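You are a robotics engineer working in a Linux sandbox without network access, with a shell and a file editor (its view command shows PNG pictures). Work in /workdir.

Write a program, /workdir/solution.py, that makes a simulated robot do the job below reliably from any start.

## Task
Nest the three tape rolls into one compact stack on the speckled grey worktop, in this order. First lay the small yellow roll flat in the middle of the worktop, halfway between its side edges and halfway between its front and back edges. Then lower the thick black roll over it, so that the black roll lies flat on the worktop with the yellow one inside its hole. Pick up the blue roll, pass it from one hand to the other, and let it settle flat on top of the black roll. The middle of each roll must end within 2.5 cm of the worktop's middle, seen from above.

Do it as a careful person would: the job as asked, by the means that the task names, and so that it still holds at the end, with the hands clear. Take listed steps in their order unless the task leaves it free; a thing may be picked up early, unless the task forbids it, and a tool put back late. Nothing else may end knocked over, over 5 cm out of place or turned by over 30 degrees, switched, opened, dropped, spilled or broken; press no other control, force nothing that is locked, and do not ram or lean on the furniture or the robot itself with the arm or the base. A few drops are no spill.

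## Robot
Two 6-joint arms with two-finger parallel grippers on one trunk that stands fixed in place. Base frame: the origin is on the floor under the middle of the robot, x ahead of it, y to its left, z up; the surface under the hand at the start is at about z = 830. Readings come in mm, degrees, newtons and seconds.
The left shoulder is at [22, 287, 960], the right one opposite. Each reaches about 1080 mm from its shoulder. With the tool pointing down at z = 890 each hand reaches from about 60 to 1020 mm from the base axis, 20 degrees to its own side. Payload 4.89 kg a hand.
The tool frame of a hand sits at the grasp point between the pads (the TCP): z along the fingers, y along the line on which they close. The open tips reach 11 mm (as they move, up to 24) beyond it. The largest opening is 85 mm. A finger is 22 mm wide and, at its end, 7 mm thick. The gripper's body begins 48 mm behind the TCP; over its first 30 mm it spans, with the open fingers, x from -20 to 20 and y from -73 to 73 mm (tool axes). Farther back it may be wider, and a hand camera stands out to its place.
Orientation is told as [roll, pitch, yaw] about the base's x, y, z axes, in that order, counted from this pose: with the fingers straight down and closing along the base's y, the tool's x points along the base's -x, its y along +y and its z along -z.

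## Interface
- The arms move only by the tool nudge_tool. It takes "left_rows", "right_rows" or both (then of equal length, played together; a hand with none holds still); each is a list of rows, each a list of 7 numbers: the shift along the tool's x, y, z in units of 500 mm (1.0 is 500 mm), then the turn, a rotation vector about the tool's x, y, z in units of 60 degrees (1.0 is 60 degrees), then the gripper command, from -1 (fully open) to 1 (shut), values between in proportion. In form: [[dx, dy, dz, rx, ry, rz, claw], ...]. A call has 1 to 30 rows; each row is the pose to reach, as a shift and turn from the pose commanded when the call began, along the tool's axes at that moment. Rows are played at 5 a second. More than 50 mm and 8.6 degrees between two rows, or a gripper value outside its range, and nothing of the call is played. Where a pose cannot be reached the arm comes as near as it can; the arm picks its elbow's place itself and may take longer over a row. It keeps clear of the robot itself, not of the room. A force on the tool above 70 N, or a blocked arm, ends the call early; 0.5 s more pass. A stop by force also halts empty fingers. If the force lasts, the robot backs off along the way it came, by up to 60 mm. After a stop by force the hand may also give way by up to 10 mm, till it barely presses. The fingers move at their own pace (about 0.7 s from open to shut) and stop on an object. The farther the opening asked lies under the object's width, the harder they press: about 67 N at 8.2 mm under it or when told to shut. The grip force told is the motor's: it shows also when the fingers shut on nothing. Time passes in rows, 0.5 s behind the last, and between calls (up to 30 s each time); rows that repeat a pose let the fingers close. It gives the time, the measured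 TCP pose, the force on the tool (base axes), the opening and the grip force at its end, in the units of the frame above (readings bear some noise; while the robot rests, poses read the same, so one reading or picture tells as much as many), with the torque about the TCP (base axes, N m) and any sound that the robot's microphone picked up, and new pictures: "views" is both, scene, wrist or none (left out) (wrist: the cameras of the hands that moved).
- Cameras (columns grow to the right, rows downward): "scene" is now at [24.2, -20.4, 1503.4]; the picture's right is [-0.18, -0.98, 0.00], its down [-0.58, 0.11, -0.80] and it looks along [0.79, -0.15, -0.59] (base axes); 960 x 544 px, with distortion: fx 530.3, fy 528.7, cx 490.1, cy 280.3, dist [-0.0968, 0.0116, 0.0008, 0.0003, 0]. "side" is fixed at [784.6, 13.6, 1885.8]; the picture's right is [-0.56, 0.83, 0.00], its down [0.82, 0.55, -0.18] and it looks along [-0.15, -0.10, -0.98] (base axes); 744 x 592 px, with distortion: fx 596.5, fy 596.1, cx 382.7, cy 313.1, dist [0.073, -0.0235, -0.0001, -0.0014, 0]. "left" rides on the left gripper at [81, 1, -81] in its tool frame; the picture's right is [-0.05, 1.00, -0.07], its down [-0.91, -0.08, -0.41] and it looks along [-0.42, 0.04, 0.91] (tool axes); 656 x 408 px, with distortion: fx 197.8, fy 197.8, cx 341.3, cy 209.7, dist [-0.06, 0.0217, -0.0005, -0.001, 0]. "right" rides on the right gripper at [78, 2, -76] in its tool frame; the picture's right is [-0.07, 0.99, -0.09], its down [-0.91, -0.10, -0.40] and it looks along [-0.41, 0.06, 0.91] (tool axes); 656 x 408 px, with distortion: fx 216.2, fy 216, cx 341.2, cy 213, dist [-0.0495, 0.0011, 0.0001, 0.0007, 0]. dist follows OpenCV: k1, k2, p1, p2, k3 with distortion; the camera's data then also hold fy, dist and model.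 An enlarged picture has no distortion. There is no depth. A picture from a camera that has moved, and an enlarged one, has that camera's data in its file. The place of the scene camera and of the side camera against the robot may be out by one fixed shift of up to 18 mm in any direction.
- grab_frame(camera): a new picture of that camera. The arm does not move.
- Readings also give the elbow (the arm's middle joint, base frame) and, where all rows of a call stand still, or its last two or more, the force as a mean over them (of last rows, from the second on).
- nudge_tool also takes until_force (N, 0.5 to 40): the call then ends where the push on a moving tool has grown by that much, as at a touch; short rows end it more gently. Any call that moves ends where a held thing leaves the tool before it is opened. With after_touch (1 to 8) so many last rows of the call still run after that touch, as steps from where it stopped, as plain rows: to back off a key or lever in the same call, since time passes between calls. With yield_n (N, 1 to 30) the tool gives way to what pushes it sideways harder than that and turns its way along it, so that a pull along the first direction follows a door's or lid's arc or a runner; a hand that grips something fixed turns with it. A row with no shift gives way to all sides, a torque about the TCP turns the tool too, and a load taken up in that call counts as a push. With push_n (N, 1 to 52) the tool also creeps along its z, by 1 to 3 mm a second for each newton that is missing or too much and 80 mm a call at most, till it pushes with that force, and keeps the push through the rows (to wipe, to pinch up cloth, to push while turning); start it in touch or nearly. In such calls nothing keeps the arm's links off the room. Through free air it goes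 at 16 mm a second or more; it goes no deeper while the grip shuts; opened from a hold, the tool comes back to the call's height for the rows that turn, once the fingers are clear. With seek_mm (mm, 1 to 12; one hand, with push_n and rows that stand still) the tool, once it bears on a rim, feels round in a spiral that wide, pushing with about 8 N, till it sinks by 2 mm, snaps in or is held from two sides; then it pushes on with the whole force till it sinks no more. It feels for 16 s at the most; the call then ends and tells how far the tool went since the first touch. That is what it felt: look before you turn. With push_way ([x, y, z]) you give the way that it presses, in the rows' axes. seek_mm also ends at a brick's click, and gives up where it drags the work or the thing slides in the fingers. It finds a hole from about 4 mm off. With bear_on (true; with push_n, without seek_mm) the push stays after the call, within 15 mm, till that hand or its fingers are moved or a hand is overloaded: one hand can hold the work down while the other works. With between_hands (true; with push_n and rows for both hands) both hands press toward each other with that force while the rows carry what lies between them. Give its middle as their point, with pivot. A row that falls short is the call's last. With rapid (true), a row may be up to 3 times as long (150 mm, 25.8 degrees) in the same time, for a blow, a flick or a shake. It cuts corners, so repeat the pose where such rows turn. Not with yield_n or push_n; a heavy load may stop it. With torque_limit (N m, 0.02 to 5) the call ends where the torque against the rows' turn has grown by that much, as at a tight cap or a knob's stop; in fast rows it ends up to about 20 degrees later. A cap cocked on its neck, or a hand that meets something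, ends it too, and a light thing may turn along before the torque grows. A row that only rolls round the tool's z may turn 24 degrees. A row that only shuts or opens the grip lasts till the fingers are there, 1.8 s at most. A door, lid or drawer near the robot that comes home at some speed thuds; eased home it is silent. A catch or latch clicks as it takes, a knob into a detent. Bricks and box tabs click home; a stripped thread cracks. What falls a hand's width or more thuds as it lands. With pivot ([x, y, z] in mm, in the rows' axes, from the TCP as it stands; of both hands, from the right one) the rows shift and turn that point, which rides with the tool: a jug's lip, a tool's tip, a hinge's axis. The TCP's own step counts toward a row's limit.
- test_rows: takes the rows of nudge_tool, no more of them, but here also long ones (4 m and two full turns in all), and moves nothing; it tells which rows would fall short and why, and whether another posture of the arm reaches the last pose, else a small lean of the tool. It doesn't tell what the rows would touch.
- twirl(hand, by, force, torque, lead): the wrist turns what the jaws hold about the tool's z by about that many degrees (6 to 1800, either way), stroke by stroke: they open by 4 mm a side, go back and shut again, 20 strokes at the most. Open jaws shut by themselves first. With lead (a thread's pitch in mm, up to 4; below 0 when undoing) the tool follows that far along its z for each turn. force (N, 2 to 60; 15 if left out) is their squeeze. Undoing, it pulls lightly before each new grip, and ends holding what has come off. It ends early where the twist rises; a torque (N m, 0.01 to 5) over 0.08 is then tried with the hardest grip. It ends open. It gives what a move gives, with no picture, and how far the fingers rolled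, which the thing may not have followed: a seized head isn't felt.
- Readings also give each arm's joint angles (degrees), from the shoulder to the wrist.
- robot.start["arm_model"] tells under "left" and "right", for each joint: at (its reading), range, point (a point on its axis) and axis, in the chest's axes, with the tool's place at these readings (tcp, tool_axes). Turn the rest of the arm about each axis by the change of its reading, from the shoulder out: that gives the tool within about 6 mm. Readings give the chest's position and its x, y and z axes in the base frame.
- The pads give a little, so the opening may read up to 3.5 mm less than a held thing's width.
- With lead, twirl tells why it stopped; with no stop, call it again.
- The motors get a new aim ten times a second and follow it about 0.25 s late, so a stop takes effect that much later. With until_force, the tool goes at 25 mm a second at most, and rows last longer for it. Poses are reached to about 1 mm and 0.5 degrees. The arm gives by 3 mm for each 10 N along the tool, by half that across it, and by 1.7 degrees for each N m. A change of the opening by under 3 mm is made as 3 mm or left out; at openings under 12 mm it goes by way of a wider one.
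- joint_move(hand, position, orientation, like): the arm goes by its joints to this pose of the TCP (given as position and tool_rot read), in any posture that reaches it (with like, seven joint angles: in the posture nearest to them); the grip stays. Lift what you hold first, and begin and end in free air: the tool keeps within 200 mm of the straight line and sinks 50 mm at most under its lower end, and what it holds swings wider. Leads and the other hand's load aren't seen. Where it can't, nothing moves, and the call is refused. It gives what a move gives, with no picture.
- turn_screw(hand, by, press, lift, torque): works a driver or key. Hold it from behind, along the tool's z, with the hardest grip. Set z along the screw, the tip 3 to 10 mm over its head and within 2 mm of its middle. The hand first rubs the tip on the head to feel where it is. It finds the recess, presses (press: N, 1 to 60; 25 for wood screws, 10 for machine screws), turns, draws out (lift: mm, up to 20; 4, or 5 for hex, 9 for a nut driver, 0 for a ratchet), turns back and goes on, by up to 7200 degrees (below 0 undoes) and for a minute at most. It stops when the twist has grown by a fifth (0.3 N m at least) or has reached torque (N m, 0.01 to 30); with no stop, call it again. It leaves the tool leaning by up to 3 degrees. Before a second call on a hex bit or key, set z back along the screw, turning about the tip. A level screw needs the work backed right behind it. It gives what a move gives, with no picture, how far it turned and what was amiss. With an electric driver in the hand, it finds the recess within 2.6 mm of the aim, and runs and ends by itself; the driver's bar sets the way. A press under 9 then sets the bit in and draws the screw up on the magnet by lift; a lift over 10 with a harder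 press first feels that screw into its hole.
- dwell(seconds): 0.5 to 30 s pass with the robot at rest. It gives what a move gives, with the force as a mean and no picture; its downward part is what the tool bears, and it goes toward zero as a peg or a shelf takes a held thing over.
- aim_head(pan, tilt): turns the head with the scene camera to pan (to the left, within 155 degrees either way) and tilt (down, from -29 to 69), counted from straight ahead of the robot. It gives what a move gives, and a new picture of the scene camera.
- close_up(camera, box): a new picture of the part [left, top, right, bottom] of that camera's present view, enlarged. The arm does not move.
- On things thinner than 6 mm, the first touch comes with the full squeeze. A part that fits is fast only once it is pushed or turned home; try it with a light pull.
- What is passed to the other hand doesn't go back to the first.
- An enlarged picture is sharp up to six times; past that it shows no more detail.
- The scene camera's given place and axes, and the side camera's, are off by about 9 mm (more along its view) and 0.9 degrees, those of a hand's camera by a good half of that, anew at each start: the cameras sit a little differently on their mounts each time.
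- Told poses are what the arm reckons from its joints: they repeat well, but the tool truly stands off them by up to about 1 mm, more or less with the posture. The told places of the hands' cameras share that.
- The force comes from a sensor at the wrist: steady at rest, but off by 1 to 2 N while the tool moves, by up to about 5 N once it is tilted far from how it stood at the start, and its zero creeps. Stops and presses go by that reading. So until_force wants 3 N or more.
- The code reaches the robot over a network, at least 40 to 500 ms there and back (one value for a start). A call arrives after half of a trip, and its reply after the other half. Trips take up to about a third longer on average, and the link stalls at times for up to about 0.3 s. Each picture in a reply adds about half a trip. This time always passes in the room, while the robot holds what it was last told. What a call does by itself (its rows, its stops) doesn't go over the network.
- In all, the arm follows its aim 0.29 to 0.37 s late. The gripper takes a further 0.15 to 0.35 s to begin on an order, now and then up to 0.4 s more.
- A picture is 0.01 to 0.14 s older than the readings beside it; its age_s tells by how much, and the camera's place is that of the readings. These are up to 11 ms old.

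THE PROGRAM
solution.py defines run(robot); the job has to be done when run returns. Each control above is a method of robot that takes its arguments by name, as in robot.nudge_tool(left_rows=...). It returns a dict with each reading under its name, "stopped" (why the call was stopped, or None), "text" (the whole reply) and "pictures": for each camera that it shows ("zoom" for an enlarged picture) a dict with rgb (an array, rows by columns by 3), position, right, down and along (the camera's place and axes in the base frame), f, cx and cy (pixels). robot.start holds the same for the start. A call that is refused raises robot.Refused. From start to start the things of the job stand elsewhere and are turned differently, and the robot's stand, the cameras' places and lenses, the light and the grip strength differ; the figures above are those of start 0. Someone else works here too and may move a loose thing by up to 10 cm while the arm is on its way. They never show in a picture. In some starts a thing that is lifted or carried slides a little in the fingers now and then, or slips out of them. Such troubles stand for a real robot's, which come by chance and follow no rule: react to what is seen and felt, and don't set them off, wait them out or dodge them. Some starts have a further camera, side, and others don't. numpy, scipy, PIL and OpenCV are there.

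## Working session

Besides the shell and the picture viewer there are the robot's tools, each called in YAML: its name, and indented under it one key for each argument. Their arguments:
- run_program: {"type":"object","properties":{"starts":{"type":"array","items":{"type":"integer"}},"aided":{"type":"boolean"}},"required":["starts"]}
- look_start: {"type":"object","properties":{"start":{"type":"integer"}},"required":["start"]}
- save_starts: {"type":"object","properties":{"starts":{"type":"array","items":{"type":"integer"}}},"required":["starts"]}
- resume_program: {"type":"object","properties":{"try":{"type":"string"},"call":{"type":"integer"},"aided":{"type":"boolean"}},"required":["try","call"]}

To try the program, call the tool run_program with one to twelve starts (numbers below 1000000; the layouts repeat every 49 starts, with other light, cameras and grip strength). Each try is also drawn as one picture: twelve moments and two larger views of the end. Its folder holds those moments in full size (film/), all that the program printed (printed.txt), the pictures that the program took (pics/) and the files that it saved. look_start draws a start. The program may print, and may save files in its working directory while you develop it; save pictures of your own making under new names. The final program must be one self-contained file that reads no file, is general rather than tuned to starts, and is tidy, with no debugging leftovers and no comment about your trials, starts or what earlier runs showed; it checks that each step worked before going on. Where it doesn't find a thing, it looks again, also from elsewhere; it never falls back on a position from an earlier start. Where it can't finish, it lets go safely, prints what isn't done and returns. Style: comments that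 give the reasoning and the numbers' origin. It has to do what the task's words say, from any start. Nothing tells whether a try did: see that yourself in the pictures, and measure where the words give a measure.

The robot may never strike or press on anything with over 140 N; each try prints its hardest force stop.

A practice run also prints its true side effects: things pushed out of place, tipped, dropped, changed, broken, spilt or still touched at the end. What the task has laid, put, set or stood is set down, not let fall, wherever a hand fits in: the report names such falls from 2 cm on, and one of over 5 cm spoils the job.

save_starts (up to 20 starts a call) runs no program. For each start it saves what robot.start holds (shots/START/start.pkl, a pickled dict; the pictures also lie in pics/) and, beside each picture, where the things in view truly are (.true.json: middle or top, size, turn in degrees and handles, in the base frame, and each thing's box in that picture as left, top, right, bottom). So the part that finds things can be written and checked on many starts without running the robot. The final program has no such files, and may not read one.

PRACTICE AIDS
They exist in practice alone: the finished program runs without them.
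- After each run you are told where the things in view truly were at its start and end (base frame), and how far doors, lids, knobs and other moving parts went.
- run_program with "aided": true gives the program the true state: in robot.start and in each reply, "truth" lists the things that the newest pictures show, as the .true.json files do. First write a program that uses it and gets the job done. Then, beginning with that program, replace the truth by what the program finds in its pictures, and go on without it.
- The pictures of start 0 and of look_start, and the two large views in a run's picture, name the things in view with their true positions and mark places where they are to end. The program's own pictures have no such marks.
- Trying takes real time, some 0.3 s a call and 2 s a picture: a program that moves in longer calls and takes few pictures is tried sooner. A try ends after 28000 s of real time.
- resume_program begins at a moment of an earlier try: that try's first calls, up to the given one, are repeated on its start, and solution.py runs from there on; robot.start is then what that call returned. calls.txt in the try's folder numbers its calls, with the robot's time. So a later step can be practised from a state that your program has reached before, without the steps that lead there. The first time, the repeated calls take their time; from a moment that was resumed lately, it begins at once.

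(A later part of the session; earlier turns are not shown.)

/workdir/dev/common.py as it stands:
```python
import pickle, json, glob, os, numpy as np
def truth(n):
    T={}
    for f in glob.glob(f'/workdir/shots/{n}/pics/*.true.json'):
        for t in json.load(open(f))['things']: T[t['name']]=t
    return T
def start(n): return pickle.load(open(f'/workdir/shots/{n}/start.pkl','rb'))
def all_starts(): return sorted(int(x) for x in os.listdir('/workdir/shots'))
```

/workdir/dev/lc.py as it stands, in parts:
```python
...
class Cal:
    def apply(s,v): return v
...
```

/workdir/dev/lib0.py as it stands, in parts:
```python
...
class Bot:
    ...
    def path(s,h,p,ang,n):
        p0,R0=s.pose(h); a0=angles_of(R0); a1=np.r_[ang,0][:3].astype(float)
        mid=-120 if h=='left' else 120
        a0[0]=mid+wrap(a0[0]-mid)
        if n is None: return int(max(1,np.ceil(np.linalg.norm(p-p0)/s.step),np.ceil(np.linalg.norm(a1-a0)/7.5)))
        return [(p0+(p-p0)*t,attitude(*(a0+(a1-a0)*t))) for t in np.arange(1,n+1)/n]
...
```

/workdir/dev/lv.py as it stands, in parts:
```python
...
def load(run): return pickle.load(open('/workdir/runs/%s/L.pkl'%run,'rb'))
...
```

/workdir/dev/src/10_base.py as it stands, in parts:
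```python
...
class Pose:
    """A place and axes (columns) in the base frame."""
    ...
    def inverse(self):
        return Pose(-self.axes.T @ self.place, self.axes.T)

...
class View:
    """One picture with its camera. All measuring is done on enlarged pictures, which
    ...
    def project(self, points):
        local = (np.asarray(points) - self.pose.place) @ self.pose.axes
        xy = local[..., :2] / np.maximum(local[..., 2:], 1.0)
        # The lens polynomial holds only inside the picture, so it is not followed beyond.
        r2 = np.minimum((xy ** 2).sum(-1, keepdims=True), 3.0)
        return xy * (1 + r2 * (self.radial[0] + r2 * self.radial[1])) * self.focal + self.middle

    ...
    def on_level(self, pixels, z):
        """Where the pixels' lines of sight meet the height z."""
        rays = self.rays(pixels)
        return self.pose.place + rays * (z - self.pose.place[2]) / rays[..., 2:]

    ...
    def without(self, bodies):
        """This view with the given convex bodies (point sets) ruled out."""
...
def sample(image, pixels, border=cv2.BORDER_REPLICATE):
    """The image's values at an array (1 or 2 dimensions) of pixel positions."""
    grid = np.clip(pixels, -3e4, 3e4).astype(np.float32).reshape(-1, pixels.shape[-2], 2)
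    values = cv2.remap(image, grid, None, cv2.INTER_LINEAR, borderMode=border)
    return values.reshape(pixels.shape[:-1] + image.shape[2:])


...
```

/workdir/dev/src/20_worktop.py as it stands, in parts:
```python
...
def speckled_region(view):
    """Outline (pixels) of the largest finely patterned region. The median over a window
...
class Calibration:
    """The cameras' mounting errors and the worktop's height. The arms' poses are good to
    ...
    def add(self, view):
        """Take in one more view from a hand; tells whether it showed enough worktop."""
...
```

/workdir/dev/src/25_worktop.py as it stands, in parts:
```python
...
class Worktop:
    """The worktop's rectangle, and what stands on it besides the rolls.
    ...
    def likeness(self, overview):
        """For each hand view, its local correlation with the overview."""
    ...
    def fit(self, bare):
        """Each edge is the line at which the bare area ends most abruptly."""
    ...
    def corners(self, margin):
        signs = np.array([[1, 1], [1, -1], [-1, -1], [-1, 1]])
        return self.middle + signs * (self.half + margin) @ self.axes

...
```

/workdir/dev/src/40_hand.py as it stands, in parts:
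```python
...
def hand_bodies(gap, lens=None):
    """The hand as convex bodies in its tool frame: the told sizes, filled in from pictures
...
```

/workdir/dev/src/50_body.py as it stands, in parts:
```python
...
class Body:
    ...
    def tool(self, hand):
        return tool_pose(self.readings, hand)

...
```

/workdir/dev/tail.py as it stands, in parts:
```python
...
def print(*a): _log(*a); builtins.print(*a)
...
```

```bash
cd /workdir/dev && for f in ld.py lc.py lv.py tail.py brief.sh t40.py t39.py; do echo "## $f"; cat $f; done; sed -n 1,60p ../runs/020_start48/calls.txt | cut -c1-150
```

```text
## ld.py
import glob,pickle,time
from mont import mont
from common import truth
exec(compile(''.join(open(f).read() for f in sorted(glob.glob('/workdir/dev/src/*.py'))),'sol','exec'))
np.set_printoptions(precision=1,suppress=True,linewidth=170)
## lc.py
from ld import *
def mkview(d):
    v=View.__new__(View); v.__dict__.update(d); v.told=Pose(**d['told']); v.pose=Pose(**d['pose']); return v
class Cal:
    def apply(s,v): return v
def loadC(run):
    C=pickle.load(open('/workdir/runs/%s/C.pkl'%run,'rb'))
    z,mid,vs=C[0]; vs=[mkview(v) for v in vs]
    c=Cal(); c.z=z; c.overview=vs[0]; c.matches=[(v,0,0) for v in vs[1:]]
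    return Worktop(c,mid),[(mkview(v),[Roll(*r) for r in rs]) for v,rs in C[1:]]
## lv.py
from ld import *
def load(run): return pickle.load(open('/workdir/runs/%s/L.pkl'%run,'rb'))
def finder_of(e):
    v=View.__new__(View); v.__dict__.update(e['view']); v.told=Pose(**e['view']['told']); v.pose=Pose(**e['view']['pose'])
    W=Worktop.__new__(Worktop); W.__dict__.update(e['w'])
    return RollFinder(v,e['colour'],W,[Roll(*o) for o in e['others']])
def draw(F,roll,size=None):
    im=F.view.rgb.copy()
    if roll is not None:
        px,nm,iv,he=F.edge_pixels(roll,2.0)
        P=F.view.project(roll.edges(F.view.pose.place,F.SPOKES)[0])
        g=np.abs(((P-px)*nm).sum(1))*F.view.pixel_size(roll.top)
        for p,a,b,d in zip(P,iv,he,g):
            c=(120,120,255) if not a else (255,0,0) if not b else (255,160,0) if d>0.75 else (0,255,0)
            cv2.circle(im,tuple(np.clip(p,-5000,5000).round().astype(int).tolist()),2,c,-1)
    s=min(500/im.shape[1],420/im.shape[0]); im=cv2.resize(im,None,fx=s,fy=s,interpolation=cv2.INTER_AREA)
    out=np.zeros((420,500,3),np.uint8); out[:im.shape[0],:im.shape[1]]=im
    return out[...,::-1].copy()
## tail.py


# ---- dev only: logging against the truth
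import pickle, time, traceback, builtins
_N={'yellow':'insulating tape','black':'duct tape','blue':'masking tape'}
_TXT=[]
def _log(*a): _TXT.append(' '.join(map(str,a)))
def print(*a): _log(*a); builtins.print(*a)
class _Spy:
    def __init__(s,r): s._r=r; s.start=r.start; s.Refused=r.Refused; s.T={}; s.n=0; s.upd(r.start,'start')
    def upd(s,r,name):
        for t in r.get('truth',[]): s.T[t['name']]=t
        if r.get('stopped'): _log('   #%d STOP'%s.n,r['stopped'][:110],r.get('left_contact_force'),r.get('right_contact_force'))
        for l in r.get('text','').splitlines():
            if 'sound' in l or 'thud' in l: _log('   #%d'%s.n,l[:200])
    def __getattr__(s,name):
        f=getattr(s._r,name)
        def g(**k):
            s.n+=1; r=f(**k); s.upd(r,name); return r
        return g
_LOG=[];_STATE=[]
def _wrap(cls,name,show):
    f=getattr(cls,name)
    def g(self,*a,**k):
        t=time.process_time(); r=f(self,*a,**k); show(self,a,r,time.process_time()-t); return r
    setattr(cls,name,g)
def _extra(spy): pass
def run(robot):
    np.set_printoptions(precision=1,suppress=True)
    spy=_Spy(robot)
    def fit(s,a,r,t): s.q=max(getattr(s,'q',0),r[1])
    _wrap(RollFinder,'fit',fit)
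    for nm in ('confirm','flat','askew','gripped'):
        def show(s,a,r,t,nm=nm):
            T=spy.T.get(_N[s.colour]); e=''
            if T: e='true %s t%d'%(T['centre'],T['tilt'])+(' ERR %s %.1f'%(r.middle-T['centre'],r.tilt-T['tilt']) if r else '')
            _log('   #%d %s %s %s q%.2f'%(spy.n,nm,s.view.camera,s.colour,getattr(s,'q',0)),'None' if r is None else '%s t%.1f %s'%(r.middle,r.tilt,r.size),e,'%.1fs'%t); s.q=0
            _LOG.append(dict(n=spy.n,kind=nm,colour=s.colour,view=dict(s.view.__dict__,told=s.view.told.__dict__,pose=s.view.pose.__dict__),exp=(a[0].top,a[0].size,a[0].axis),tool=a[1].__dict__ if nm=='gripped' else None,
                 others=[(o.colour,o.top,o.size,o.axis) for o in s.others],res=r and (r.top,r.size,r.axis),T=T,w={k:getattr(s.worktop,k) for k in ('z','middle','axes','half')}))
        _wrap(RollFinder,nm,show)
    _wrap(Planner,'picking',lambda s,a,r,t:_log('   picking',a[0],a[1].colour,r and '%.1f side %d lean %d depth %.0f head %.0f'%(r[0],r[2].side,r[2].lean,r[2].depth,r[3]),'%.1fs'%t))
    _wrap(Planner,'meeting',lambda s,a,r,t:_log('   meeting',r[0].place,r[0].angles(),'side %d lean %d head %.0f'%(r[1].side,r[1].lean,r[2]),'%.1fs'%t))
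    _wrap(Job,'laying_pose',lambda s,a,r,t:_log('   laying',a[0],r.place,r.angles(),'%.1fs'%t))
    _wrap(Job,'shut_on',lambda s,a,r,t:_log('   #%d shut'%spy.n,a[0],a[1].colour,'gap %.1f exp %.1f'%(s.body.gap(a[0]),a[2].gap),s.body.readings[a[0]+'_contact_force'],s.body.readings[a[0]+'_torque']))
    _wrap(Job,'survey',lambda s,a,r,t:_log('   survey filled %.2f spilled %.3f'%(s.worktop.filled,s.worktop.spilled),[len(m[1]) for m in s.calibration.matches]))
    init=Clutter.__init__
    def cinit(s,*a): init(s,*a); s.args=a
    Clutter.__init__=cinit
    _wrap(Job,'look',lambda s,a,r,t:_STATE.append(dict(n=spy.n,w={k:getattr(s.worktop,k) for k in ('z','middle','axes','half')},clutter=s.plan.clutter.args,rolls={c:(o.top,o.size,o.axis) for c,o in s.plan.rolls.items()},T=dict(spy.T))))
    _C=[]
    _wrap(Worktop,'clutter',lambda s,a,r,t:_C.append((dict(a[0].__dict__,told=a[0].told.__dict__,pose=a[0].pose.__dict__),[(o.colour,o.top,o.size,o.axis) for o in a[1]])))
    _wrap(Job,'survey',lambda s,a,r,t:_C.append((s.calibration.z,s.worktop.chart.points[448,448],[dict(v.__dict__,told=v.told.__dict__,pose=v.pose.__dict__) for v in map(s.calibration.apply,[s.calibration.overview]+[m[0] for m in s.calibration.matches])])))
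    _extra(spy)
    try: Job(spy).run()
    except Exception: print(traceback.format_exc())
    pickle.dump(_C,open('C.pkl','wb')); pickle.dump(_LOG,open('L.pkl','wb')); pickle.dump((robot.start,_STATE),open('P.pkl','wb')); open('log.txt','w').write('\n'.join(_TXT)+'\n')
## brief.sh
grep -E "DROP|setback|askew|shut|done|STOP|gripped.*None|flat scene.*\] t" $1 | grep -v "askew scene yellow q0.[0-3].* None" | sed -E 's/ \[[0-9. ]+\] true/ true/; s/ [0-9.]+s$//; s/STOP stopped in row.*the force on.*/touch/; s/ \[[-0-9., ]+\] \[[-0-9., ]+\]$//; s/  +/ /g; s/\.0([],])/\1/g' | cut -c1-130
## t40.py
import sys; pat=sys.argv[1]; sys.argv=sys.argv[:1]
import lc, t15
from t15 import *
for run in sorted(glob.glob('../runs/'+pat)):
    run=run.split('/')[-1]
    st,S=pickle.load(open('/workdir/runs/%s/P.pkl'%run,'rb')); T=S[-1]['T']
    W,L=lc.loadC(run); r=R(); r.start=st; P=Planner(Body(r),W); W.clutter(*L[0]); P.clutter=W.clutter(*L[-1])
    P.rolls={c:Roll(c,*v) for c,v in S[0]['rolls'].items()}; res=[]
    for colour,N in (('yellow',40),('black',16)):
        r0=P.rolls[colour]; n=nd=0
        for a in np.arange(N)*360/N:
            r=r0.moved(Pose(toward(a)*rng.uniform(50,100),np.eye(3)))
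            if not valid(P,T,r): continue
            P.rolls[colour]=r; n+=1
            hands=sorted(HANDS,key=lambda h:apart(r.top,P.body.arms[h].shoulder))
            if P.clutter.distances(r.skin())[0]>90 and apart(r.top,P.body.arms[hands[0]].shoulder)<1000 and W.inside(r.top)>100 and min(o.distances(r.skin()).min() for o in P.rolls.values() if o is not r)>40: continue
            if not any(P.picking(h,r,None) for h in hands):
                nd+=1
                if not any(any(True for _ in P.draggings(h,r)) for h in hands):
                    res.append((colour,r.top.round().tolist(),round(apart(r.top,P.body.arms[hands[0]].shoulder)),[round(x) for x in P.clutter.distances(r.skin())]))
        res.append((n,nd))
        P.rolls[colour]=r0.lying(W.middle)
    print(run,res,flush=True)
## t39.py
from lc import *
W,L=loadC('018_start1552'); ims=[]
for ov,rolls in L[:3]:
    c=W.clutter(ov,rolls)
    a=sample(ov.rgb,ov.project(W.chart.points))[...,::-1].copy()
    h=cv2.resize(c.heights,a.shape[:2],interpolation=cv2.INTER_NEAREST)
    b=a.copy(); b[h>0]=cv2.applyColorMap((h*1.7).astype(np.uint8),2)[h>0]
    s=np.s_[200:500,350:700]
    ims.append(np.vstack([a[s],b[s]]))
cv2.imwrite('m.png',np.hstack(ims))
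1 4.5 s nudge_tool
2 8.9 s nudge_tool
3 10.1 s aim_head
4 10.3 s close_up
5 10.4 s close_up
6 14.3 s nudge_tool
7 15.4 s dwell
8 15.5 s close_up
9 20.5 s nudge_tool
10 21.6 s dwell
11 21.7 s close_up
12 24.6 s nudge_tool
13 25.6 s dwell
14 25.7 s close_up
15 28.4 s nudge_tool
16 29.4 s dwell
17 29.5 s close_up
18 32.0 s nudge_tool
19 33.0 s dwell
20 33.1 s close_up
21 38.1 s nudge_tool
22 41.8 s nudge_tool
23 42.8 s dwell
24 42.9 s close_up
25 46.0 s nudge_tool
26 47.0 s dwell
27 47.1 s close_up
28 50.0 s nudge_tool
29 51.0 s dwell
30 51.1 s close_up
31 53.8 s nudge_tool
32 54.8 s dwell
33 54.9 s close_up
34 59.9 s nudge_tool
35 62.0 s dwell
36 63.1 s aim_head
37 63.2 s close_up
38 63.4 s close_up
39 67.3 s nudge_tool
40 68.3 s dwell
41 68.4 s close_up
42 73.2 s nudge_tool
43 74.3 s dwell
44 74.3 s close_up
45 77.2 s nudge_tool
46 78.3 s dwell
47 78.4 s close_up
48 81.1 s nudge_tool
49 82.1 s dwell
50 82.2 s close_up
51 84.5 s nudge_tool
52 85.6 s dwell
53 85.6 s close_up
54 90.6 s nudge_tool
55 94.2 s nudge_tool
56 95.3 s dwell
57 95.4 s close_up
58 98.4 s nudge_tool
59 99.5 s dwell
60 99.6 s close_up
```

```bash
cd /workdir && cat dev/src/50_body.py; ls runs/020_start48/pics | head -40; tail -42 runs/020_start48/calls.txt | cut -c1-170
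```

```text
def poses_along(hand, stations, stride, eased=False):
    """Poses from the first station through the others, at most `stride` mm and 7.5 degrees
    apart (a row may turn by 8.6). Eased, they set off and arrive in shorter steps."""
    rows = np.array([np.r_[pose.place, pose.angles()] for pose in stations])
    # Headings are counted so that the camera swings round by the robot's middle, which
    # keeps the wrist's last joint off its end.
    rows[:, 3] = 120 * INWARD[hand] + wrap(rows[:, 3] - 120 * INWARD[hand])
    legs = np.diff(rows, axis=0)
    steps = np.maximum(np.linalg.norm(legs[:, :3], axis=1) / stride,
                       (np.hypot(legs[:, 3], legs[:, 4]) + np.abs(legs[:, 5])) / 7.5)
    marks = np.r_[0.0, np.cumsum(steps + 1e-6)]
    count = int(np.ceil(marks[-1])) + (2 if eased else 0)
    pace = np.ones(count)
    if eased:
        pace = np.minimum(1.0, (np.minimum(np.arange(count), np.arange(count)[::-1]) + 1) / 3)
    reached = np.cumsum(pace) / pace.sum() * marks[-1]
    rows = np.column_stack([np.interp(reached, marks, column) for column in rows.T])
    return [Pose(row[:3], attitude(*row[3:])) for row in rows]


class Body:
    """The robot's controls, in terms of poses in the base frame."""

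    def __init__(self, robot):
        self.robot = robot
        self.readings = robot.start
        self.arms = {hand: Arm(robot.start, hand) for hand in HANDS}
        self.opening = {hand: FULL_OPENING for hand in HANDS}
        self.plain = {camera: View(camera, robot.start["pictures"][camera])
                      for camera in HANDS + ("scene",)}
        self.mounts = {hand: self.tool(hand).inverse() @ self.plain[hand].told for hand in HANDS}
        self.skins = {}

    def tool(self, hand):
        return tool_pose(self.readings, hand)

    def gap(self, hand):
        return self.readings[hand + "_finger_gap"]

    def skin(self, hand, gap):
        """Points on the hand in its tool frame, at that opening."""
        key = hand, round(gap)
        if key not in self.skins:
            self.skins[key] = skin(hand_bodies(round(gap), self.mounts[hand].place))
        return self.skins[key]

    def shapes(self, camera):
        """The convex bodies of the robot that can get into that camera's view."""
        ball = 1.15 * Arm.LINK_RADIUS * unit(box(*[(-1, 0, 1)] * 3))
        bodies = []
        for hand, arm in self.arms.items():
            lens = None if hand == camera else self.mounts[hand].place
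            bodies += map(self.tool(hand).carry, hand_bodies(self.gap(hand), lens))
            if hand != camera:
                angles = np.array(self.readings[hand + "_joint angles"])[arm.joints]
                bodies += [np.vstack([a + ball, b + ball]) for a, b in arm.links(angles)]
        return bodies

    def play(self, paths, **options):
        """Take the hands through their lists of poses; gives the reason of a stop, if any."""
        count = max(len(poses) for poses in paths.values())
        # 22 rows turn by under 180 degrees, so each row's rotation vector is unambiguous.
        for chunk in np.array_split(np.arange(count), int(np.ceil(count / 22))):
            rows = {}
            for hand, poses in paths.items():
                here, claw = self.tool(hand).inverse(), 1 - 2 * self.opening[hand] / FULL_OPENING
                steps = [here @ poses[min(i, len(poses) - 1)] for i in chunk]
                rows[hand + "_rows"] = [
                    np.r_[step.place / 500, np.degrees(turn_vector(step.axes)) / 60, claw].tolist()
                    for step in steps]
            self.readings = self.robot.nudge_tool(**rows, **options)
            if self.readings["stopped"]:
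                return self.readings["stopped"]
        return None

    def settle(self):
        self.readings = self.robot.dwell(seconds=0.5)

    def set_opening(self, hand, opening):
        """Open or shut the fingers on the spot; 4 rows cover their delay and their way."""
        self.opening[hand] = float(np.clip(opening, 0.0, FULL_OPENING))
        self.play({hand: [self.tool(hand)] * 4})

    def aim_head(self, pan, tilt):
        self.readings = self.robot.aim_head(pan=pan, tilt=tilt)
        self.plain["scene"] = View("scene", self.readings["pictures"]["scene"])

    def close_up(self, camera, points=None):
        """An enlarged picture that takes in the points. Without points, of the middle of
        the view, where a hand's camera looks out past the fingers."""
        plain = self.plain[camera]
        if camera in HANDS:
            # A picture is a little older than its readings, so the arm must be at rest.
            self.settle()
            plain.pose = self.tool(camera) @ self.mounts[camera]
        if points is None:
            low, high = plain.size * [0.17, 0.02], plain.size * [0.83, 0.69]
        else:
            pixels = plain.project(points)
            low = np.clip(pixels.min(0), 0, plain.size - 60)
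            high = np.clip(pixels.max(0), low + 60, plain.size)
        reply = self.robot.close_up(camera=camera, box=[int(v) for v in (*low, *high)])
        return View(camera, reply["pictures"]["zoom"])


000_left.json
000_left.png
000_right.json
000_right.png
000_scene.json
000_scene.png
000_side.json
000_side.png
004_scene.json
004_scene.png
005_zoom.json
005_zoom.png
006_zoom.json
006_zoom.png
010_zoom.json
010_zoom.png
014_zoom.json
014_zoom.png
018_zoom.json
018_zoom.png
021_zoom.json
021_zoom.png
025_zoom.json
025_zoom.png
030_zoom.json
030_zoom.png
034_zoom.json
034_zoom.png
038_zoom.json
038_zoom.png
041_zoom.json
041_zoom.png
045_scene.json
045_scene.png
046_zoom.json
046_zoom.png
047_zoom.json
047_zoom.png
051_zoom.json
051_zoom.png
495 788.3 s nudge_tool
496 789.4 s dwell
497 791.9 s nudge_tool
498 792.9 s dwell
499 793.0 s close_up
500 795.1 s nudge_tool
501 796.7 s nudge_tool
502 797.8 s dwell
503 800.2 s nudge_tool
504 804.6 s nudge_tool
505 804.6 s close_up
506 811.5 s nudge_tool
507 812.5 s dwell
508 812.6 s close_up
509 813.9 s nudge_tool
510 815.0 s dwell
511 816.3 s nudge_tool
512 817.3 s dwell
513 818.6 s nudge_tool
514 821.0 s nudge_tool
515 822.1 s dwell
516 822.1 s close_up
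517 824.5 s nudge_tool
518 826.3 s nudge_tool
519 827.4 s dwell
520 828.5 s dwell
521 828.5 s close_up
522 832.5 s nudge_tool
523 833.6 s dwell
524 834.6 s dwell
525 834.8 s close_up
526 836.0 s dwell
527 836.0 s close_up
528 838.2 s nudge_tool
529 839.2 s dwell
530 840.3 s dwell
531 840.4 s close_up
532 841.5 s dwell
533 844.2 s nudge_tool
534 846.8 s nudge_tool
535 848.6 s nudge_tool
536 850.5 s nudge_tool
```

```bash
cd /workdir/dev && cat ../runs/020_start48/pics/006_zoom.json; echo; cat ../runs/020_start48/pics/010_zoom.json; echo; cat ../runs/020_start48/pics/000_right.json; echo; cat src/40_hand.py | sed -n 1,50p; cat mont.py; ls ../shots | head -60 | tr '\n' ' '
```

```text
{"position": [24.0, -9.6, 1500.1], "right": [-0.0866, -0.9962, 0.0], "down": [-0.6151, 0.0534, -0.7866], "along": [0.7836, -0.0681, -0.6175], "f": 850.4, "cx": 562.7, "cy": 259.9, "age_s": 0.053}
{"position": [719.9, 13.5, 1369.4], "right": [0.7138, -0.7, -0.0217], "down": [-0.695, -0.7042, -0.1451], "along": [0.0863, 0.1187, -0.9892], "f": 403.1, "cx": 338.0, "cy": 315.5, "age_s": 0.036}
{"position": [287.6, -133.8, 1339.9], "right": [0.0806, 0.9965, 0.0207], "down": [0.9277, -0.0826, 0.3642], "along": [0.3646, -0.0101, -0.9311], "f": 277.3, "cx": 334.0, "cy": 216.2, "fy": 276.2, "dist": [-0.008, -0.0164, -0.0003, -0.0004, 0], "model": "radial", "age_s": 0.022}
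# ------------------------------------------------------- the hands and the arms

FULL_OPENING = 85.0
FINGER_HALF_WIDTH = 11.0


def finger_advance(gap):
    """How far the tips stand out beyond their place when fully open. They ride on links
    57 mm long, which gives the told 11 mm (open) to 24 mm (shut) beyond the TCP."""
    return np.sqrt(57.1 ** 2 - (min(gap, FULL_OPENING) / 2 - 4.9) ** 2) - 43.0


def tip_length(gap):
    return 10.5 + finger_advance(gap)


def box(xs, ys, zs):
    return np.array(list(itertools.product(xs, ys, zs)), float)


def hand_bodies(gap, lens=None):
    """The hand as convex bodies in its tool frame: the told sizes, filled in from pictures
    of the gripper. With `lens` (the camera's place) the camera is among them."""
    y, z = gap / 2, finger_advance(gap)
    shut = 1 - gap / FULL_OPENING
    pad = box((-FINGER_HALF_WIDTH, FINGER_HALF_WIDTH), (y, y + 7.5), (z - 27, z + 10.5))
    linkage = np.vstack([box((-9, 9), (y + 1, y + 11), (z - 26, z - 9)),
                         box((-14, 14), (y + 2, y + 31), (z - 45, z - 33)),
                         box((-14, 14), (69 - 7 * shut,), (24 * shut - 94, 24 * shut - 81)),
                         box((-20, 20), (7, 20), (-84, -70))])
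    circle = toward(np.arange(0.0, 360.0, 30.0)) * 45.0
    bodies = [pad, linkage, pad * [1, -1, 1], linkage * [1, -1, 1],
              box((-18, 18), (-38, 38), (-90, -62)),
              np.vstack([circle - 88 * UP, circle - 300 * UP]),
              box((-63, -35), (-21, 21), (-117, -71))]
    if lens is not None:
        bodies += [box((-14, 22), (-15, 15), (-28, 8)) + lens,
                   np.vstack([box((40,), (-6, 6), (-122, -104)),
                              box((0,), (-6, 6), (-20, -4)) + lens])]
    return bodies


def skin(bodies):
    """Points about 6 mm apart along all edges and diagonals of the bodies."""
    lines = [np.linspace(a, b, int(np.linalg.norm(a - b) / 6) + 2)
             for body in bodies for a, b in itertools.combinations(body, 2)]
    points = np.vstack(bodies + lines)
    # Far up the wrist nothing comes close, so fewer points do.
    cell = np.where(points[:, 2:] > -30, 3.0, np.where(points[:, 2:] > -125, 8.0, 25.0))
    _, first = np.unique(np.c_[np.round(points / cell), cell], axis=0, return_index=True)
import sys, cv2, numpy as np
def mont(files, cols, scale, out, labels=None):
    ims=[cv2.imread(f) if isinstance(f,str) else f for f in files]
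    ims=[cv2.resize(i,None,fx=scale,fy=scale,interpolation=cv2.INTER_AREA) for i in ims]
    h=max(i.shape[0] for i in ims); w=max(i.shape[1] for i in ims)
    rows=(len(ims)+cols-1)//cols
    M=np.zeros((rows*h,cols*w,3),np.uint8)
    for k,i in enumerate(ims):
        r,c=divmod(k,cols); M[r*h:r*h+i.shape[0],c*w:c*w+i.shape[1]]=i
        l=labels[k] if labels else (files[k][-32:] if isinstance(files[k],str) else str(k))
        cv2.putText(M,str(l),(c*w+4,r*h+14),0,0.45,(0,255,0),1)
    cv2.imwrite(out,M)
if __name__=='__main__':
    mont(sys.argv[4:],int(sys.argv[1]),float(sys.argv[2]),sys.argv[3])
0 1 10 1000 11 12 13 14 15 16 17 18 19 2 20 21 22 23 24 25 26 27 28 29 3 30 31 32 33 34 35 36 4 49 5 50 6 7 8 9 
```

View /workdir/runs/020_start48/pics/006_zoom.png

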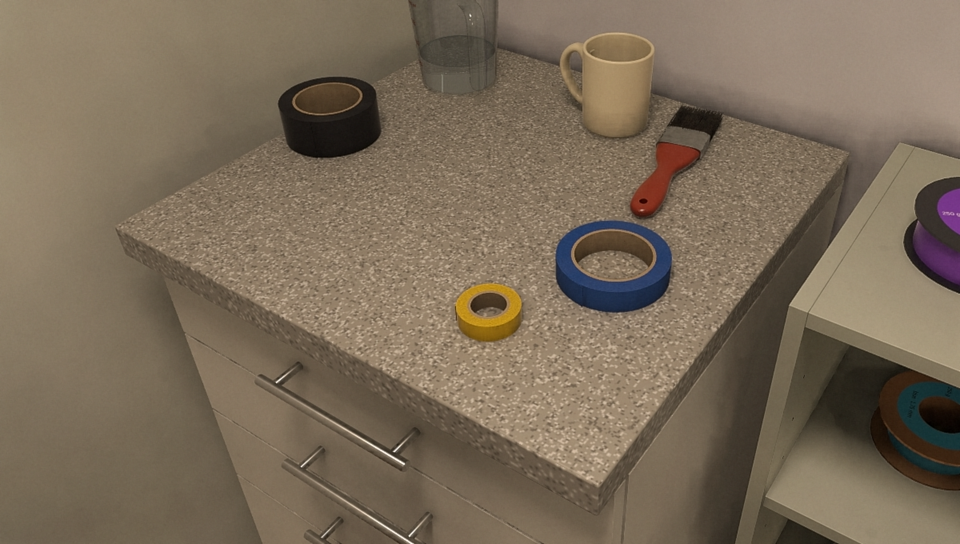

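```bash
cd /workdir/dev && cat > lp.py <<'EOF'
# replay a run's survey from its saved pictures
from ld import *
import json,os,re
def pic(run,name):
    d=json.load(open('/workdir/runs/%s/pics/%s.json'%(run,name)))
    d['rgb']=cv2.imread('/workdir/runs/%s/pics/%s.png'%(run,name))[...,::-1].copy(); return d
def surveys(run):
    names=sorted((os.path.basename(f)[:-5] for f in glob.glob('/workdir/runs/%s/pics/*.json'%run)),key=lambda n:int(n.split('_')[0]))
    names=[n for n in names if not n.startswith('000')]
    idx=[i for i,n in enumerate(names) if n.endswith('scene')]
    return [names[i+2:i+12] for i in idx]
def mounts(run):
    # the start's tool attitude is not saved; the nominal mount serves for the mask
    M={}
    for h,(p,r,d,a) in dict(left=([81,1,-81],[-0.05,1,-0.07],[-0.91,-0.08,-0.41],[-0.42,0.04,0.91]),right=([78,2,-76],[-0.07,0.99,-0.09],[-0.91,-0.10,-0.40],[-0.41,0.06,0.91])).items():
        M[h]=Pose(p,Rotation.from_matrix(np.column_stack([[0,1,0],[-0.92,0,-0.39],[-0.39,0,0.92]])).as_matrix())
    return M
def calib(run,names):
    ov=View('scene',pic(run,names[0])); C=Calibration(ov); M=mounts(run)
    for k,n in enumerate(names[1:]):
        h='right' if k<5 else 'left'
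        v=View(h,pic(run,n)); tool=v.told@M[h].inverse()
        v=C.apply(v).without(map(tool.carry,hand_bodies(85.0))); v.open=cv2.erode(v.open,np.ones((7,7),np.uint8))
        C.add(v)
    outline=speckled_region(ov)
    (x,y),_,_=cv2.minAreaRect(ov.on_level(outline,C.z)[:,:2].astype(np.float32))
    return C,np.array([x,y,C.z])
EOF
cat > t41.py <<'EOF'
from lp import *
run='020_start48'; S=surveys(run); print(len(S),S[0]); ims=[]
for names in (S[0],S[1],S[-1]):
    C,mid=calib(run,names); W=Worktop(C,mid)
    print([len(m[1]) for m in C.matches],W.middle,W.half,'%.2f %.3f'%(W.filled,W.spilled))
    ov=C.apply(C.overview); bare=np.max(W.likeness(ov),axis=0)>W.ALIKE
    a=sample(ov.rgb,ov.project(W.chart.points))[...,::-1].copy(); a[bare]=(a[bare]*0.5+[0,100,0]).astype(np.uint8)
    def poly(W,c): cv2.polylines(a,[((W.corners(0)-W.chart.points[0,0])[:,:2]/1.25).round().astype(np.int32)],True,c,1)
    poly(W,(0,0,255)); W.fit(bare); print('  fit',W.middle,W.half); poly(W,(255,0,0))
    ims.append(cv2.resize(a[80:-80,80:-80],None,fx=0.75,fy=0.75,interpolation=cv2.INTER_AREA))
cv2.imwrite('m.png',np.hstack(ims))
EOF
time python t41.py
```

```text
14 ['006_zoom', '010_zoom', '014_zoom', '018_zoom', '021_zoom', '025_zoom', '030_zoom', '034_zoom', '038_zoom', '041_zoom']
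[150, 123, 87, 58, 86, 92, 72, 64, 76] [888.6  92.  931.7] [231.5 240.5] 1.12 0.194
  fit [893.8 103.1 931.7] [232.5 232. ]
[150, 127, 85, 58, 88, 94, 72, 64, 75] [883.6  96.1 931.7] [231.  234.5] 1.11 0.189
  fit [893.6 103.6 931.7] [232. 232.]
[153, 127, 83, 58, 92, 85, 68, 58, 75] [886.8 -19.  931.7] [319.  306.5] 0.72 0.000
  fit [901.1 -16.8 931.7] [321.5 310.5]
real	0m17.046s
user	0m18.539s
sys	0m0.592s
```

View /workdir/dev/m.png

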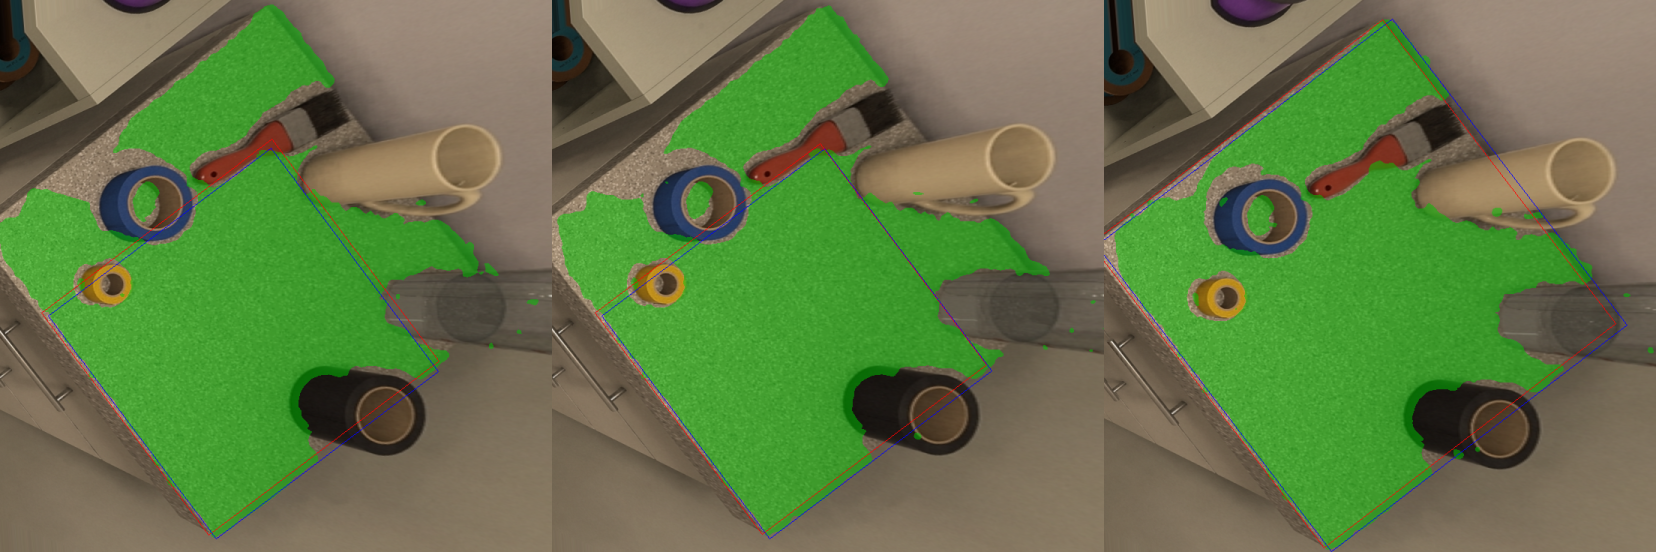

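```bash
cd /workdir/dev && nproc && free -g | head -2 && df -h /workdir | tail -1 && ls ../runs | tr '\n' ' ' && cat > t42.py <<'EOF'
# cache the calibrated survey views of all runs
import sys
from lp import *
from multiprocessing import Pool
os.makedirs('sv',exist_ok=True)
def one(a):
    run,k=a; cv2.setNumThreads(1)
    out='sv/%s_%d.pkl'%(run,k)
    if os.path.exists(out): return
    try:
        names=surveys(run)[k]; C,mid=calib(run,names)
        pickle.dump((names,C.z,C.errors,mid,[len(m[1]) for m in C.matches]),open(out,'wb'))
    except Exception as e: print(run,'ERR',repr(e)[:80])
if __name__=='__main__':
    runs=[r for r in sorted(os.listdir('../runs')) if int(r[:3])>=int(sys.argv[1])]
    jobs=[(r,0) for r in runs]+[('020_start48',k) for k in range(1,14)]
    with Pool(int(sys.argv[2])) as p: p.map(one,jobs,1)
EOF
```

```text
2
               total        used        free      shared  buff/cache   available
Mem:               3           0           3           0           0           3
/dev/vda        252G  8.0G   74G  10% /
003_start0 004_start0 005_start1 005_start17 005_start25 005_start32 005_start35 005_start6 005_start8 005_start9 006_start25 007_start1 008_start0 008_start10 008_start19 008_start2 008_start25 008_start32 008_start6 008_start8 009_start11 009_start12 009_start13 009_start14 009_start15 009_start16 009_start17 009_start3 009_start4 009_start5 009_start7 009_start9 010_start26 010_start32 010_start81 011_start26 011_start81 012_start18 012_start20 012_start21 012_start22 012_start23 012_start24 013_start19 013_start20 013_start21 013_start25 013_start26 013_start27 013_start28 013_start29 013_start30 013_start31 013_start32 013_start35 014_start10 014_start19 014_start20 014_start21 014_start33 014_start34 014_start36 014_start6 015_start20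 015_start21 015_start33 015_start34 015_start36 015_start6 016_start100 016_start150 016_start201 016_start252 016_start303 016_start354 016_start405 016_start456 016_start49 016_start507 016_start557 016_start610 017_start557 018_start1030 018_start1082 018_start1133 018_start1184 018_start1235 018_start1286 018_start1337 018_start1388 018_start1444 018_start1494 018_start1552 018_start1602 019_start2028 019_start2078 019_start2128 019_start2181 019_start2231 019_start2281 019_start2331 019_start2381 019_start2431 019_start2482 019_start2532 019_start2583 020_start37 020_start38 020_start39 020_start40 020_start41 020_start42 020_start43 020_start44 020_start45 020_start46 020_start47 020_start48 
```

```bash
cd /workdir/dev && export OMP_NUM_THREADS=1 OPENBLAS_NUM_THREADS=1 && time python t42.py 8 2 2>&1 | tail; ls sv | wc -l; cat common.py | head -30; ls ../runs/019_start2028 ../runs/013_start19; head -c 700 ../runs/019_start2028/printed.txt
```

```text
119
import pickle, json, glob, os, numpy as np
def truth(n):
    T={}
    for f in glob.glob(f'/workdir/shots/{n}/pics/*.true.json'):
        for t in json.load(open(f))['things']: T[t['name']]=t
    return T
def start(n): return pickle.load(open(f'/workdir/shots/{n}/start.pkl','rb'))
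def all_starts(): return sorted(int(x) for x in os.listdir('/workdir/shots'))
../runs/013_start19:
L.pkl
P.pkl
calls.txt
film
film.png
log.txt
pics
printed.txt
solution.py

../runs/019_start2028:
calls.txt
film
film.png
pics
printed.txt
solution.py
setback: the black roll has slipped from the fingers
done; off the middle by 1 mm (blue), 1 mm (black), 0 mm (yellow)
real	5m20.211s
user	10m8.638s
sys	0m22.927s
```

save_starts:
  starts: [37,38,39,40,41,42,43,44,45,46,47,48,81,100,150,201,252,303,354,405]

```text
shots/37: start.pkl, pics/000_scene.true.json, pics/000_right.true.json, pics/000_left.true.json, pics/000_side.true.json
shots/38: start.pkl, pics/000_scene.true.json, pics/000_right.true.json, pics/000_left.true.json, pics/000_side.true.json
shots/39: start.pkl, pics/000_scene.true.json, pics/000_right.true.json, pics/000_left.true.json, pics/000_side.true.json
shots/40: start.pkl, pics/000_scene.true.json, pics/000_right.true.json, pics/000_left.true.json, pics/000_side.true.json
shots/41: start.pkl, pics/000_scene.true.json, pics/000_right.true.json, pics/000_left.true.json, pics/000_side.true.json
shots/42: start.pkl, pics/000_scene.true.json, pics/000_right.true.json, pics/000_left.true.json, pics/000_side.true.json
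shots/43: start.pkl, pics/000_scene.true.json, pics/000_right.true.json, pics/000_left.true.json, pics/000_side.true.json
shots/44: start.pkl, pics/000_scene.true.json, pics/000_right.true.json, pics/000_left.true.json, pics/000_side.true.json
shots/45: start.pkl, pics/000_scene.true.json, pics/000_right.true.json, pics/000_left.true.json, pics/000_side.true.json
shots/46: start.pkl, pics/000_scene.true.json, pics/000_right.true.json, pics/000_left.true.json, pics/000_side.true.json
shots/47: start.pkl, pics/000_scene.true.json, pics/000_right.true.json, pics/000_left.true.json, pics/000_side.true.json
shots/48: start.pkl, pics/000_scene.true.json, pics/000_right.true.json, pics/000_left.true.json, pics/000_side.true.json
shots/81: start.pkl, pics/000_scene.true.json, pics/000_right.true.json, pics/000_left.true.json, pics/000_side.true.json
shots/100: start.pkl, pics/000_scene.true.json, pics/000_right.true.json, pics/000_left.true.json, pics/000_side.true.json
shots/150: start.pkl, pics/000_scene.true.json, pics/000_right.true.json, pics/000_left.true.json, pics/000_side.true.json
shots/201: start.pkl, pics/000_scene.true.json, pics/000_right.true.json, pics/000_left.true.json, pics/000_side.true.json
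shots/252: start.pkl, pics/000_scene.true.json, pics/000_right.true.json, pics/000_left.true.json, pics/000_side.true.json
shots/303: start.pkl, pics/000_scene.true.json, pics/000_right.true.json, pics/000_left.true.json, pics/000_side.true.json
shots/354: start.pkl, pics/000_scene.true.json, pics/000_right.true.json, pics/000_left.true.json, pics/000_side.true.json
shots/405: start.pkl, pics/000_scene.true.json, pics/000_right.true.json, pics/000_left.true.json, pics/000_side.true.json
```

save_starts:
  starts: [456,507,557,610,1030,1082,1133,1184,1235,1286,1337,1388,1444,1494,1552,1602,2028,2078,2128,2181]

```text
shots/456: start.pkl, pics/000_scene.true.json, pics/000_right.true.json, pics/000_left.true.json, pics/000_side.true.json
shots/507: start.pkl, pics/000_scene.true.json, pics/000_right.true.json, pics/000_left.true.json, pics/000_side.true.json
shots/557: start.pkl, pics/000_scene.true.json, pics/000_right.true.json, pics/000_left.true.json, pics/000_side.true.json
shots/610: start.pkl, pics/000_scene.true.json, pics/000_right.true.json, pics/000_left.true.json, pics/000_side.true.json
shots/1030: start.pkl, pics/000_scene.true.json, pics/000_right.true.json, pics/000_left.true.json, pics/000_side.true.json
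shots/1082: start.pkl, pics/000_scene.true.json, pics/000_right.true.json, pics/000_left.true.json, pics/000_side.true.json
shots/1133: start.pkl, pics/000_scene.true.json, pics/000_right.true.json, pics/000_left.true.json, pics/000_side.true.json
shots/1184: start.pkl, pics/000_scene.true.json, pics/000_right.true.json, pics/000_left.true.json, pics/000_side.true.json
shots/1235: start.pkl, pics/000_scene.true.json, pics/000_right.true.json, pics/000_left.true.json, pics/000_side.true.json
shots/1286: start.pkl, pics/000_scene.true.json, pics/000_right.true.json, pics/000_left.true.json, pics/000_side.true.json
shots/1337: start.pkl, pics/000_scene.true.json, pics/000_right.true.json, pics/000_left.true.json, pics/000_side.true.json
shots/1388: start.pkl, pics/000_scene.true.json, pics/000_right.true.json, pics/000_left.true.json, pics/000_side.true.json
shots/1444: start.pkl, pics/000_scene.true.json, pics/000_right.true.json, pics/000_left.true.json, pics/000_side.true.json
shots/1494: start.pkl, pics/000_scene.true.json, pics/000_right.true.json, pics/000_left.true.json, pics/000_side.true.json
shots/1552: start.pkl, pics/000_scene.true.json, pics/000_right.true.json, pics/000_left.true.json, pics/000_side.true.json
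shots/1602: start.pkl, pics/000_scene.true.json, pics/000_right.true.json, pics/000_left.true.json, pics/000_side.true.json
shots/2028: start.pkl, pics/000_scene.true.json, pics/000_right.true.json, pics/000_left.true.json, pics/000_side.true.json
shots/2078: start.pkl, pics/000_scene.true.json, pics/000_right.true.json, pics/000_left.true.json, pics/000_side.true.json
shots/2128: start.pkl, pics/000_scene.true.json, pics/000_right.true.json, pics/000_left.true.json, pics/000_side.true.json
shots/2181: start.pkl, pics/000_scene.true.json, pics/000_right.true.json, pics/000_left.true.json, pics/000_side.true.json
```

save_starts:
  starts: [2231,2281,2331,2381,2431,2482,2532,2583]

```text
shots/2231: start.pkl, pics/000_scene.true.json, pics/000_right.true.json, pics/000_left.true.json, pics/000_side.true.json
shots/2281: start.pkl, pics/000_scene.true.json, pics/000_right.true.json, pics/000_left.true.json, pics/000_side.true.json
shots/2331: start.pkl, pics/000_scene.true.json, pics/000_right.true.json, pics/000_left.true.json, pics/000_side.true.json
shots/2381: start.pkl, pics/000_scene.true.json, pics/000_right.true.json, pics/000_left.true.json, pics/000_side.true.json
shots/2431: start.pkl, pics/000_scene.true.json, pics/000_right.true.json, pics/000_left.true.json, pics/000_side.true.json
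shots/2482: start.pkl, pics/000_scene.true.json, pics/000_right.true.json, pics/000_left.true.json, pics/000_side.true.json
shots/2532: start.pkl, pics/000_scene.true.json, pics/000_right.true.json, pics/000_left.true.json, pics/000_side.true.json
shots/2583: start.pkl, pics/000_scene.true.json, pics/000_right.true.json, pics/000_left.true.json, pics/000_side.true.json
```

```bash
cd /workdir/dev && export OMP_NUM_THREADS=1 OPENBLAS_NUM_THREADS=1 && cat >> lp.py <<'EOF'
def cached(key):
    run=key.rsplit('_',1)[0]
    names,z,errors,mid,counts=pickle.load(open('/workdir/dev/sv/%s.pkl'%key,'rb'))
    C=Calibration(View('scene',pic(run,names[0]))); C.z,C.errors=z,errors; M=mounts(run)
    for k,n in enumerate(names[1:]):
        h='right' if k<5 else 'left'
        v=View(h,pic(run,n)); tool=v.told@M[h].inverse()
        v=C.apply(v).without(map(tool.carry,hand_bodies(85.0))); v.open=cv2.erode(v.open,np.ones((7,7),np.uint8))
        C.matches.append((v,0,0))
    return C,mid,truth(int(run.split('start')[1])).get('hobby chest worktop'),counts
KEYS=sorted(f[:-4] for f in os.listdir('/workdir/dev/sv'))
EOF
cat > t43.py <<'EOF'
from lp import *
from multiprocessing import Pool
def one(key):
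    cv2.setNumThreads(1)
    C,mid,T,counts=cached(key); W=Worktop(C,mid)
    bare=np.max(W.likeness(C.apply(C.overview)),axis=0)>W.ALIKE
    return key,dict(bare=np.packbits(bare),shape=bare.shape,mid=mid,T=T,counts=counts,w={k:getattr(W,k) for k in ('z','middle','axes','half','filled','spilled')})
if __name__=='__main__':
    with Pool(2) as p: R=dict(p.map(one,KEYS,1))
    pickle.dump(R,open('bare.pkl','wb')); print(R[KEYS[0]]['T'])
EOF
time python t43.py
```

```text
{'name': 'hobby chest worktop', 'top': [878.0, -162.0, 830.0], 'size': [564.0, 534.0], 'yaw': -138.0}
real	1m7.507s
user	2m9.377s
sys	0m2.750s
```

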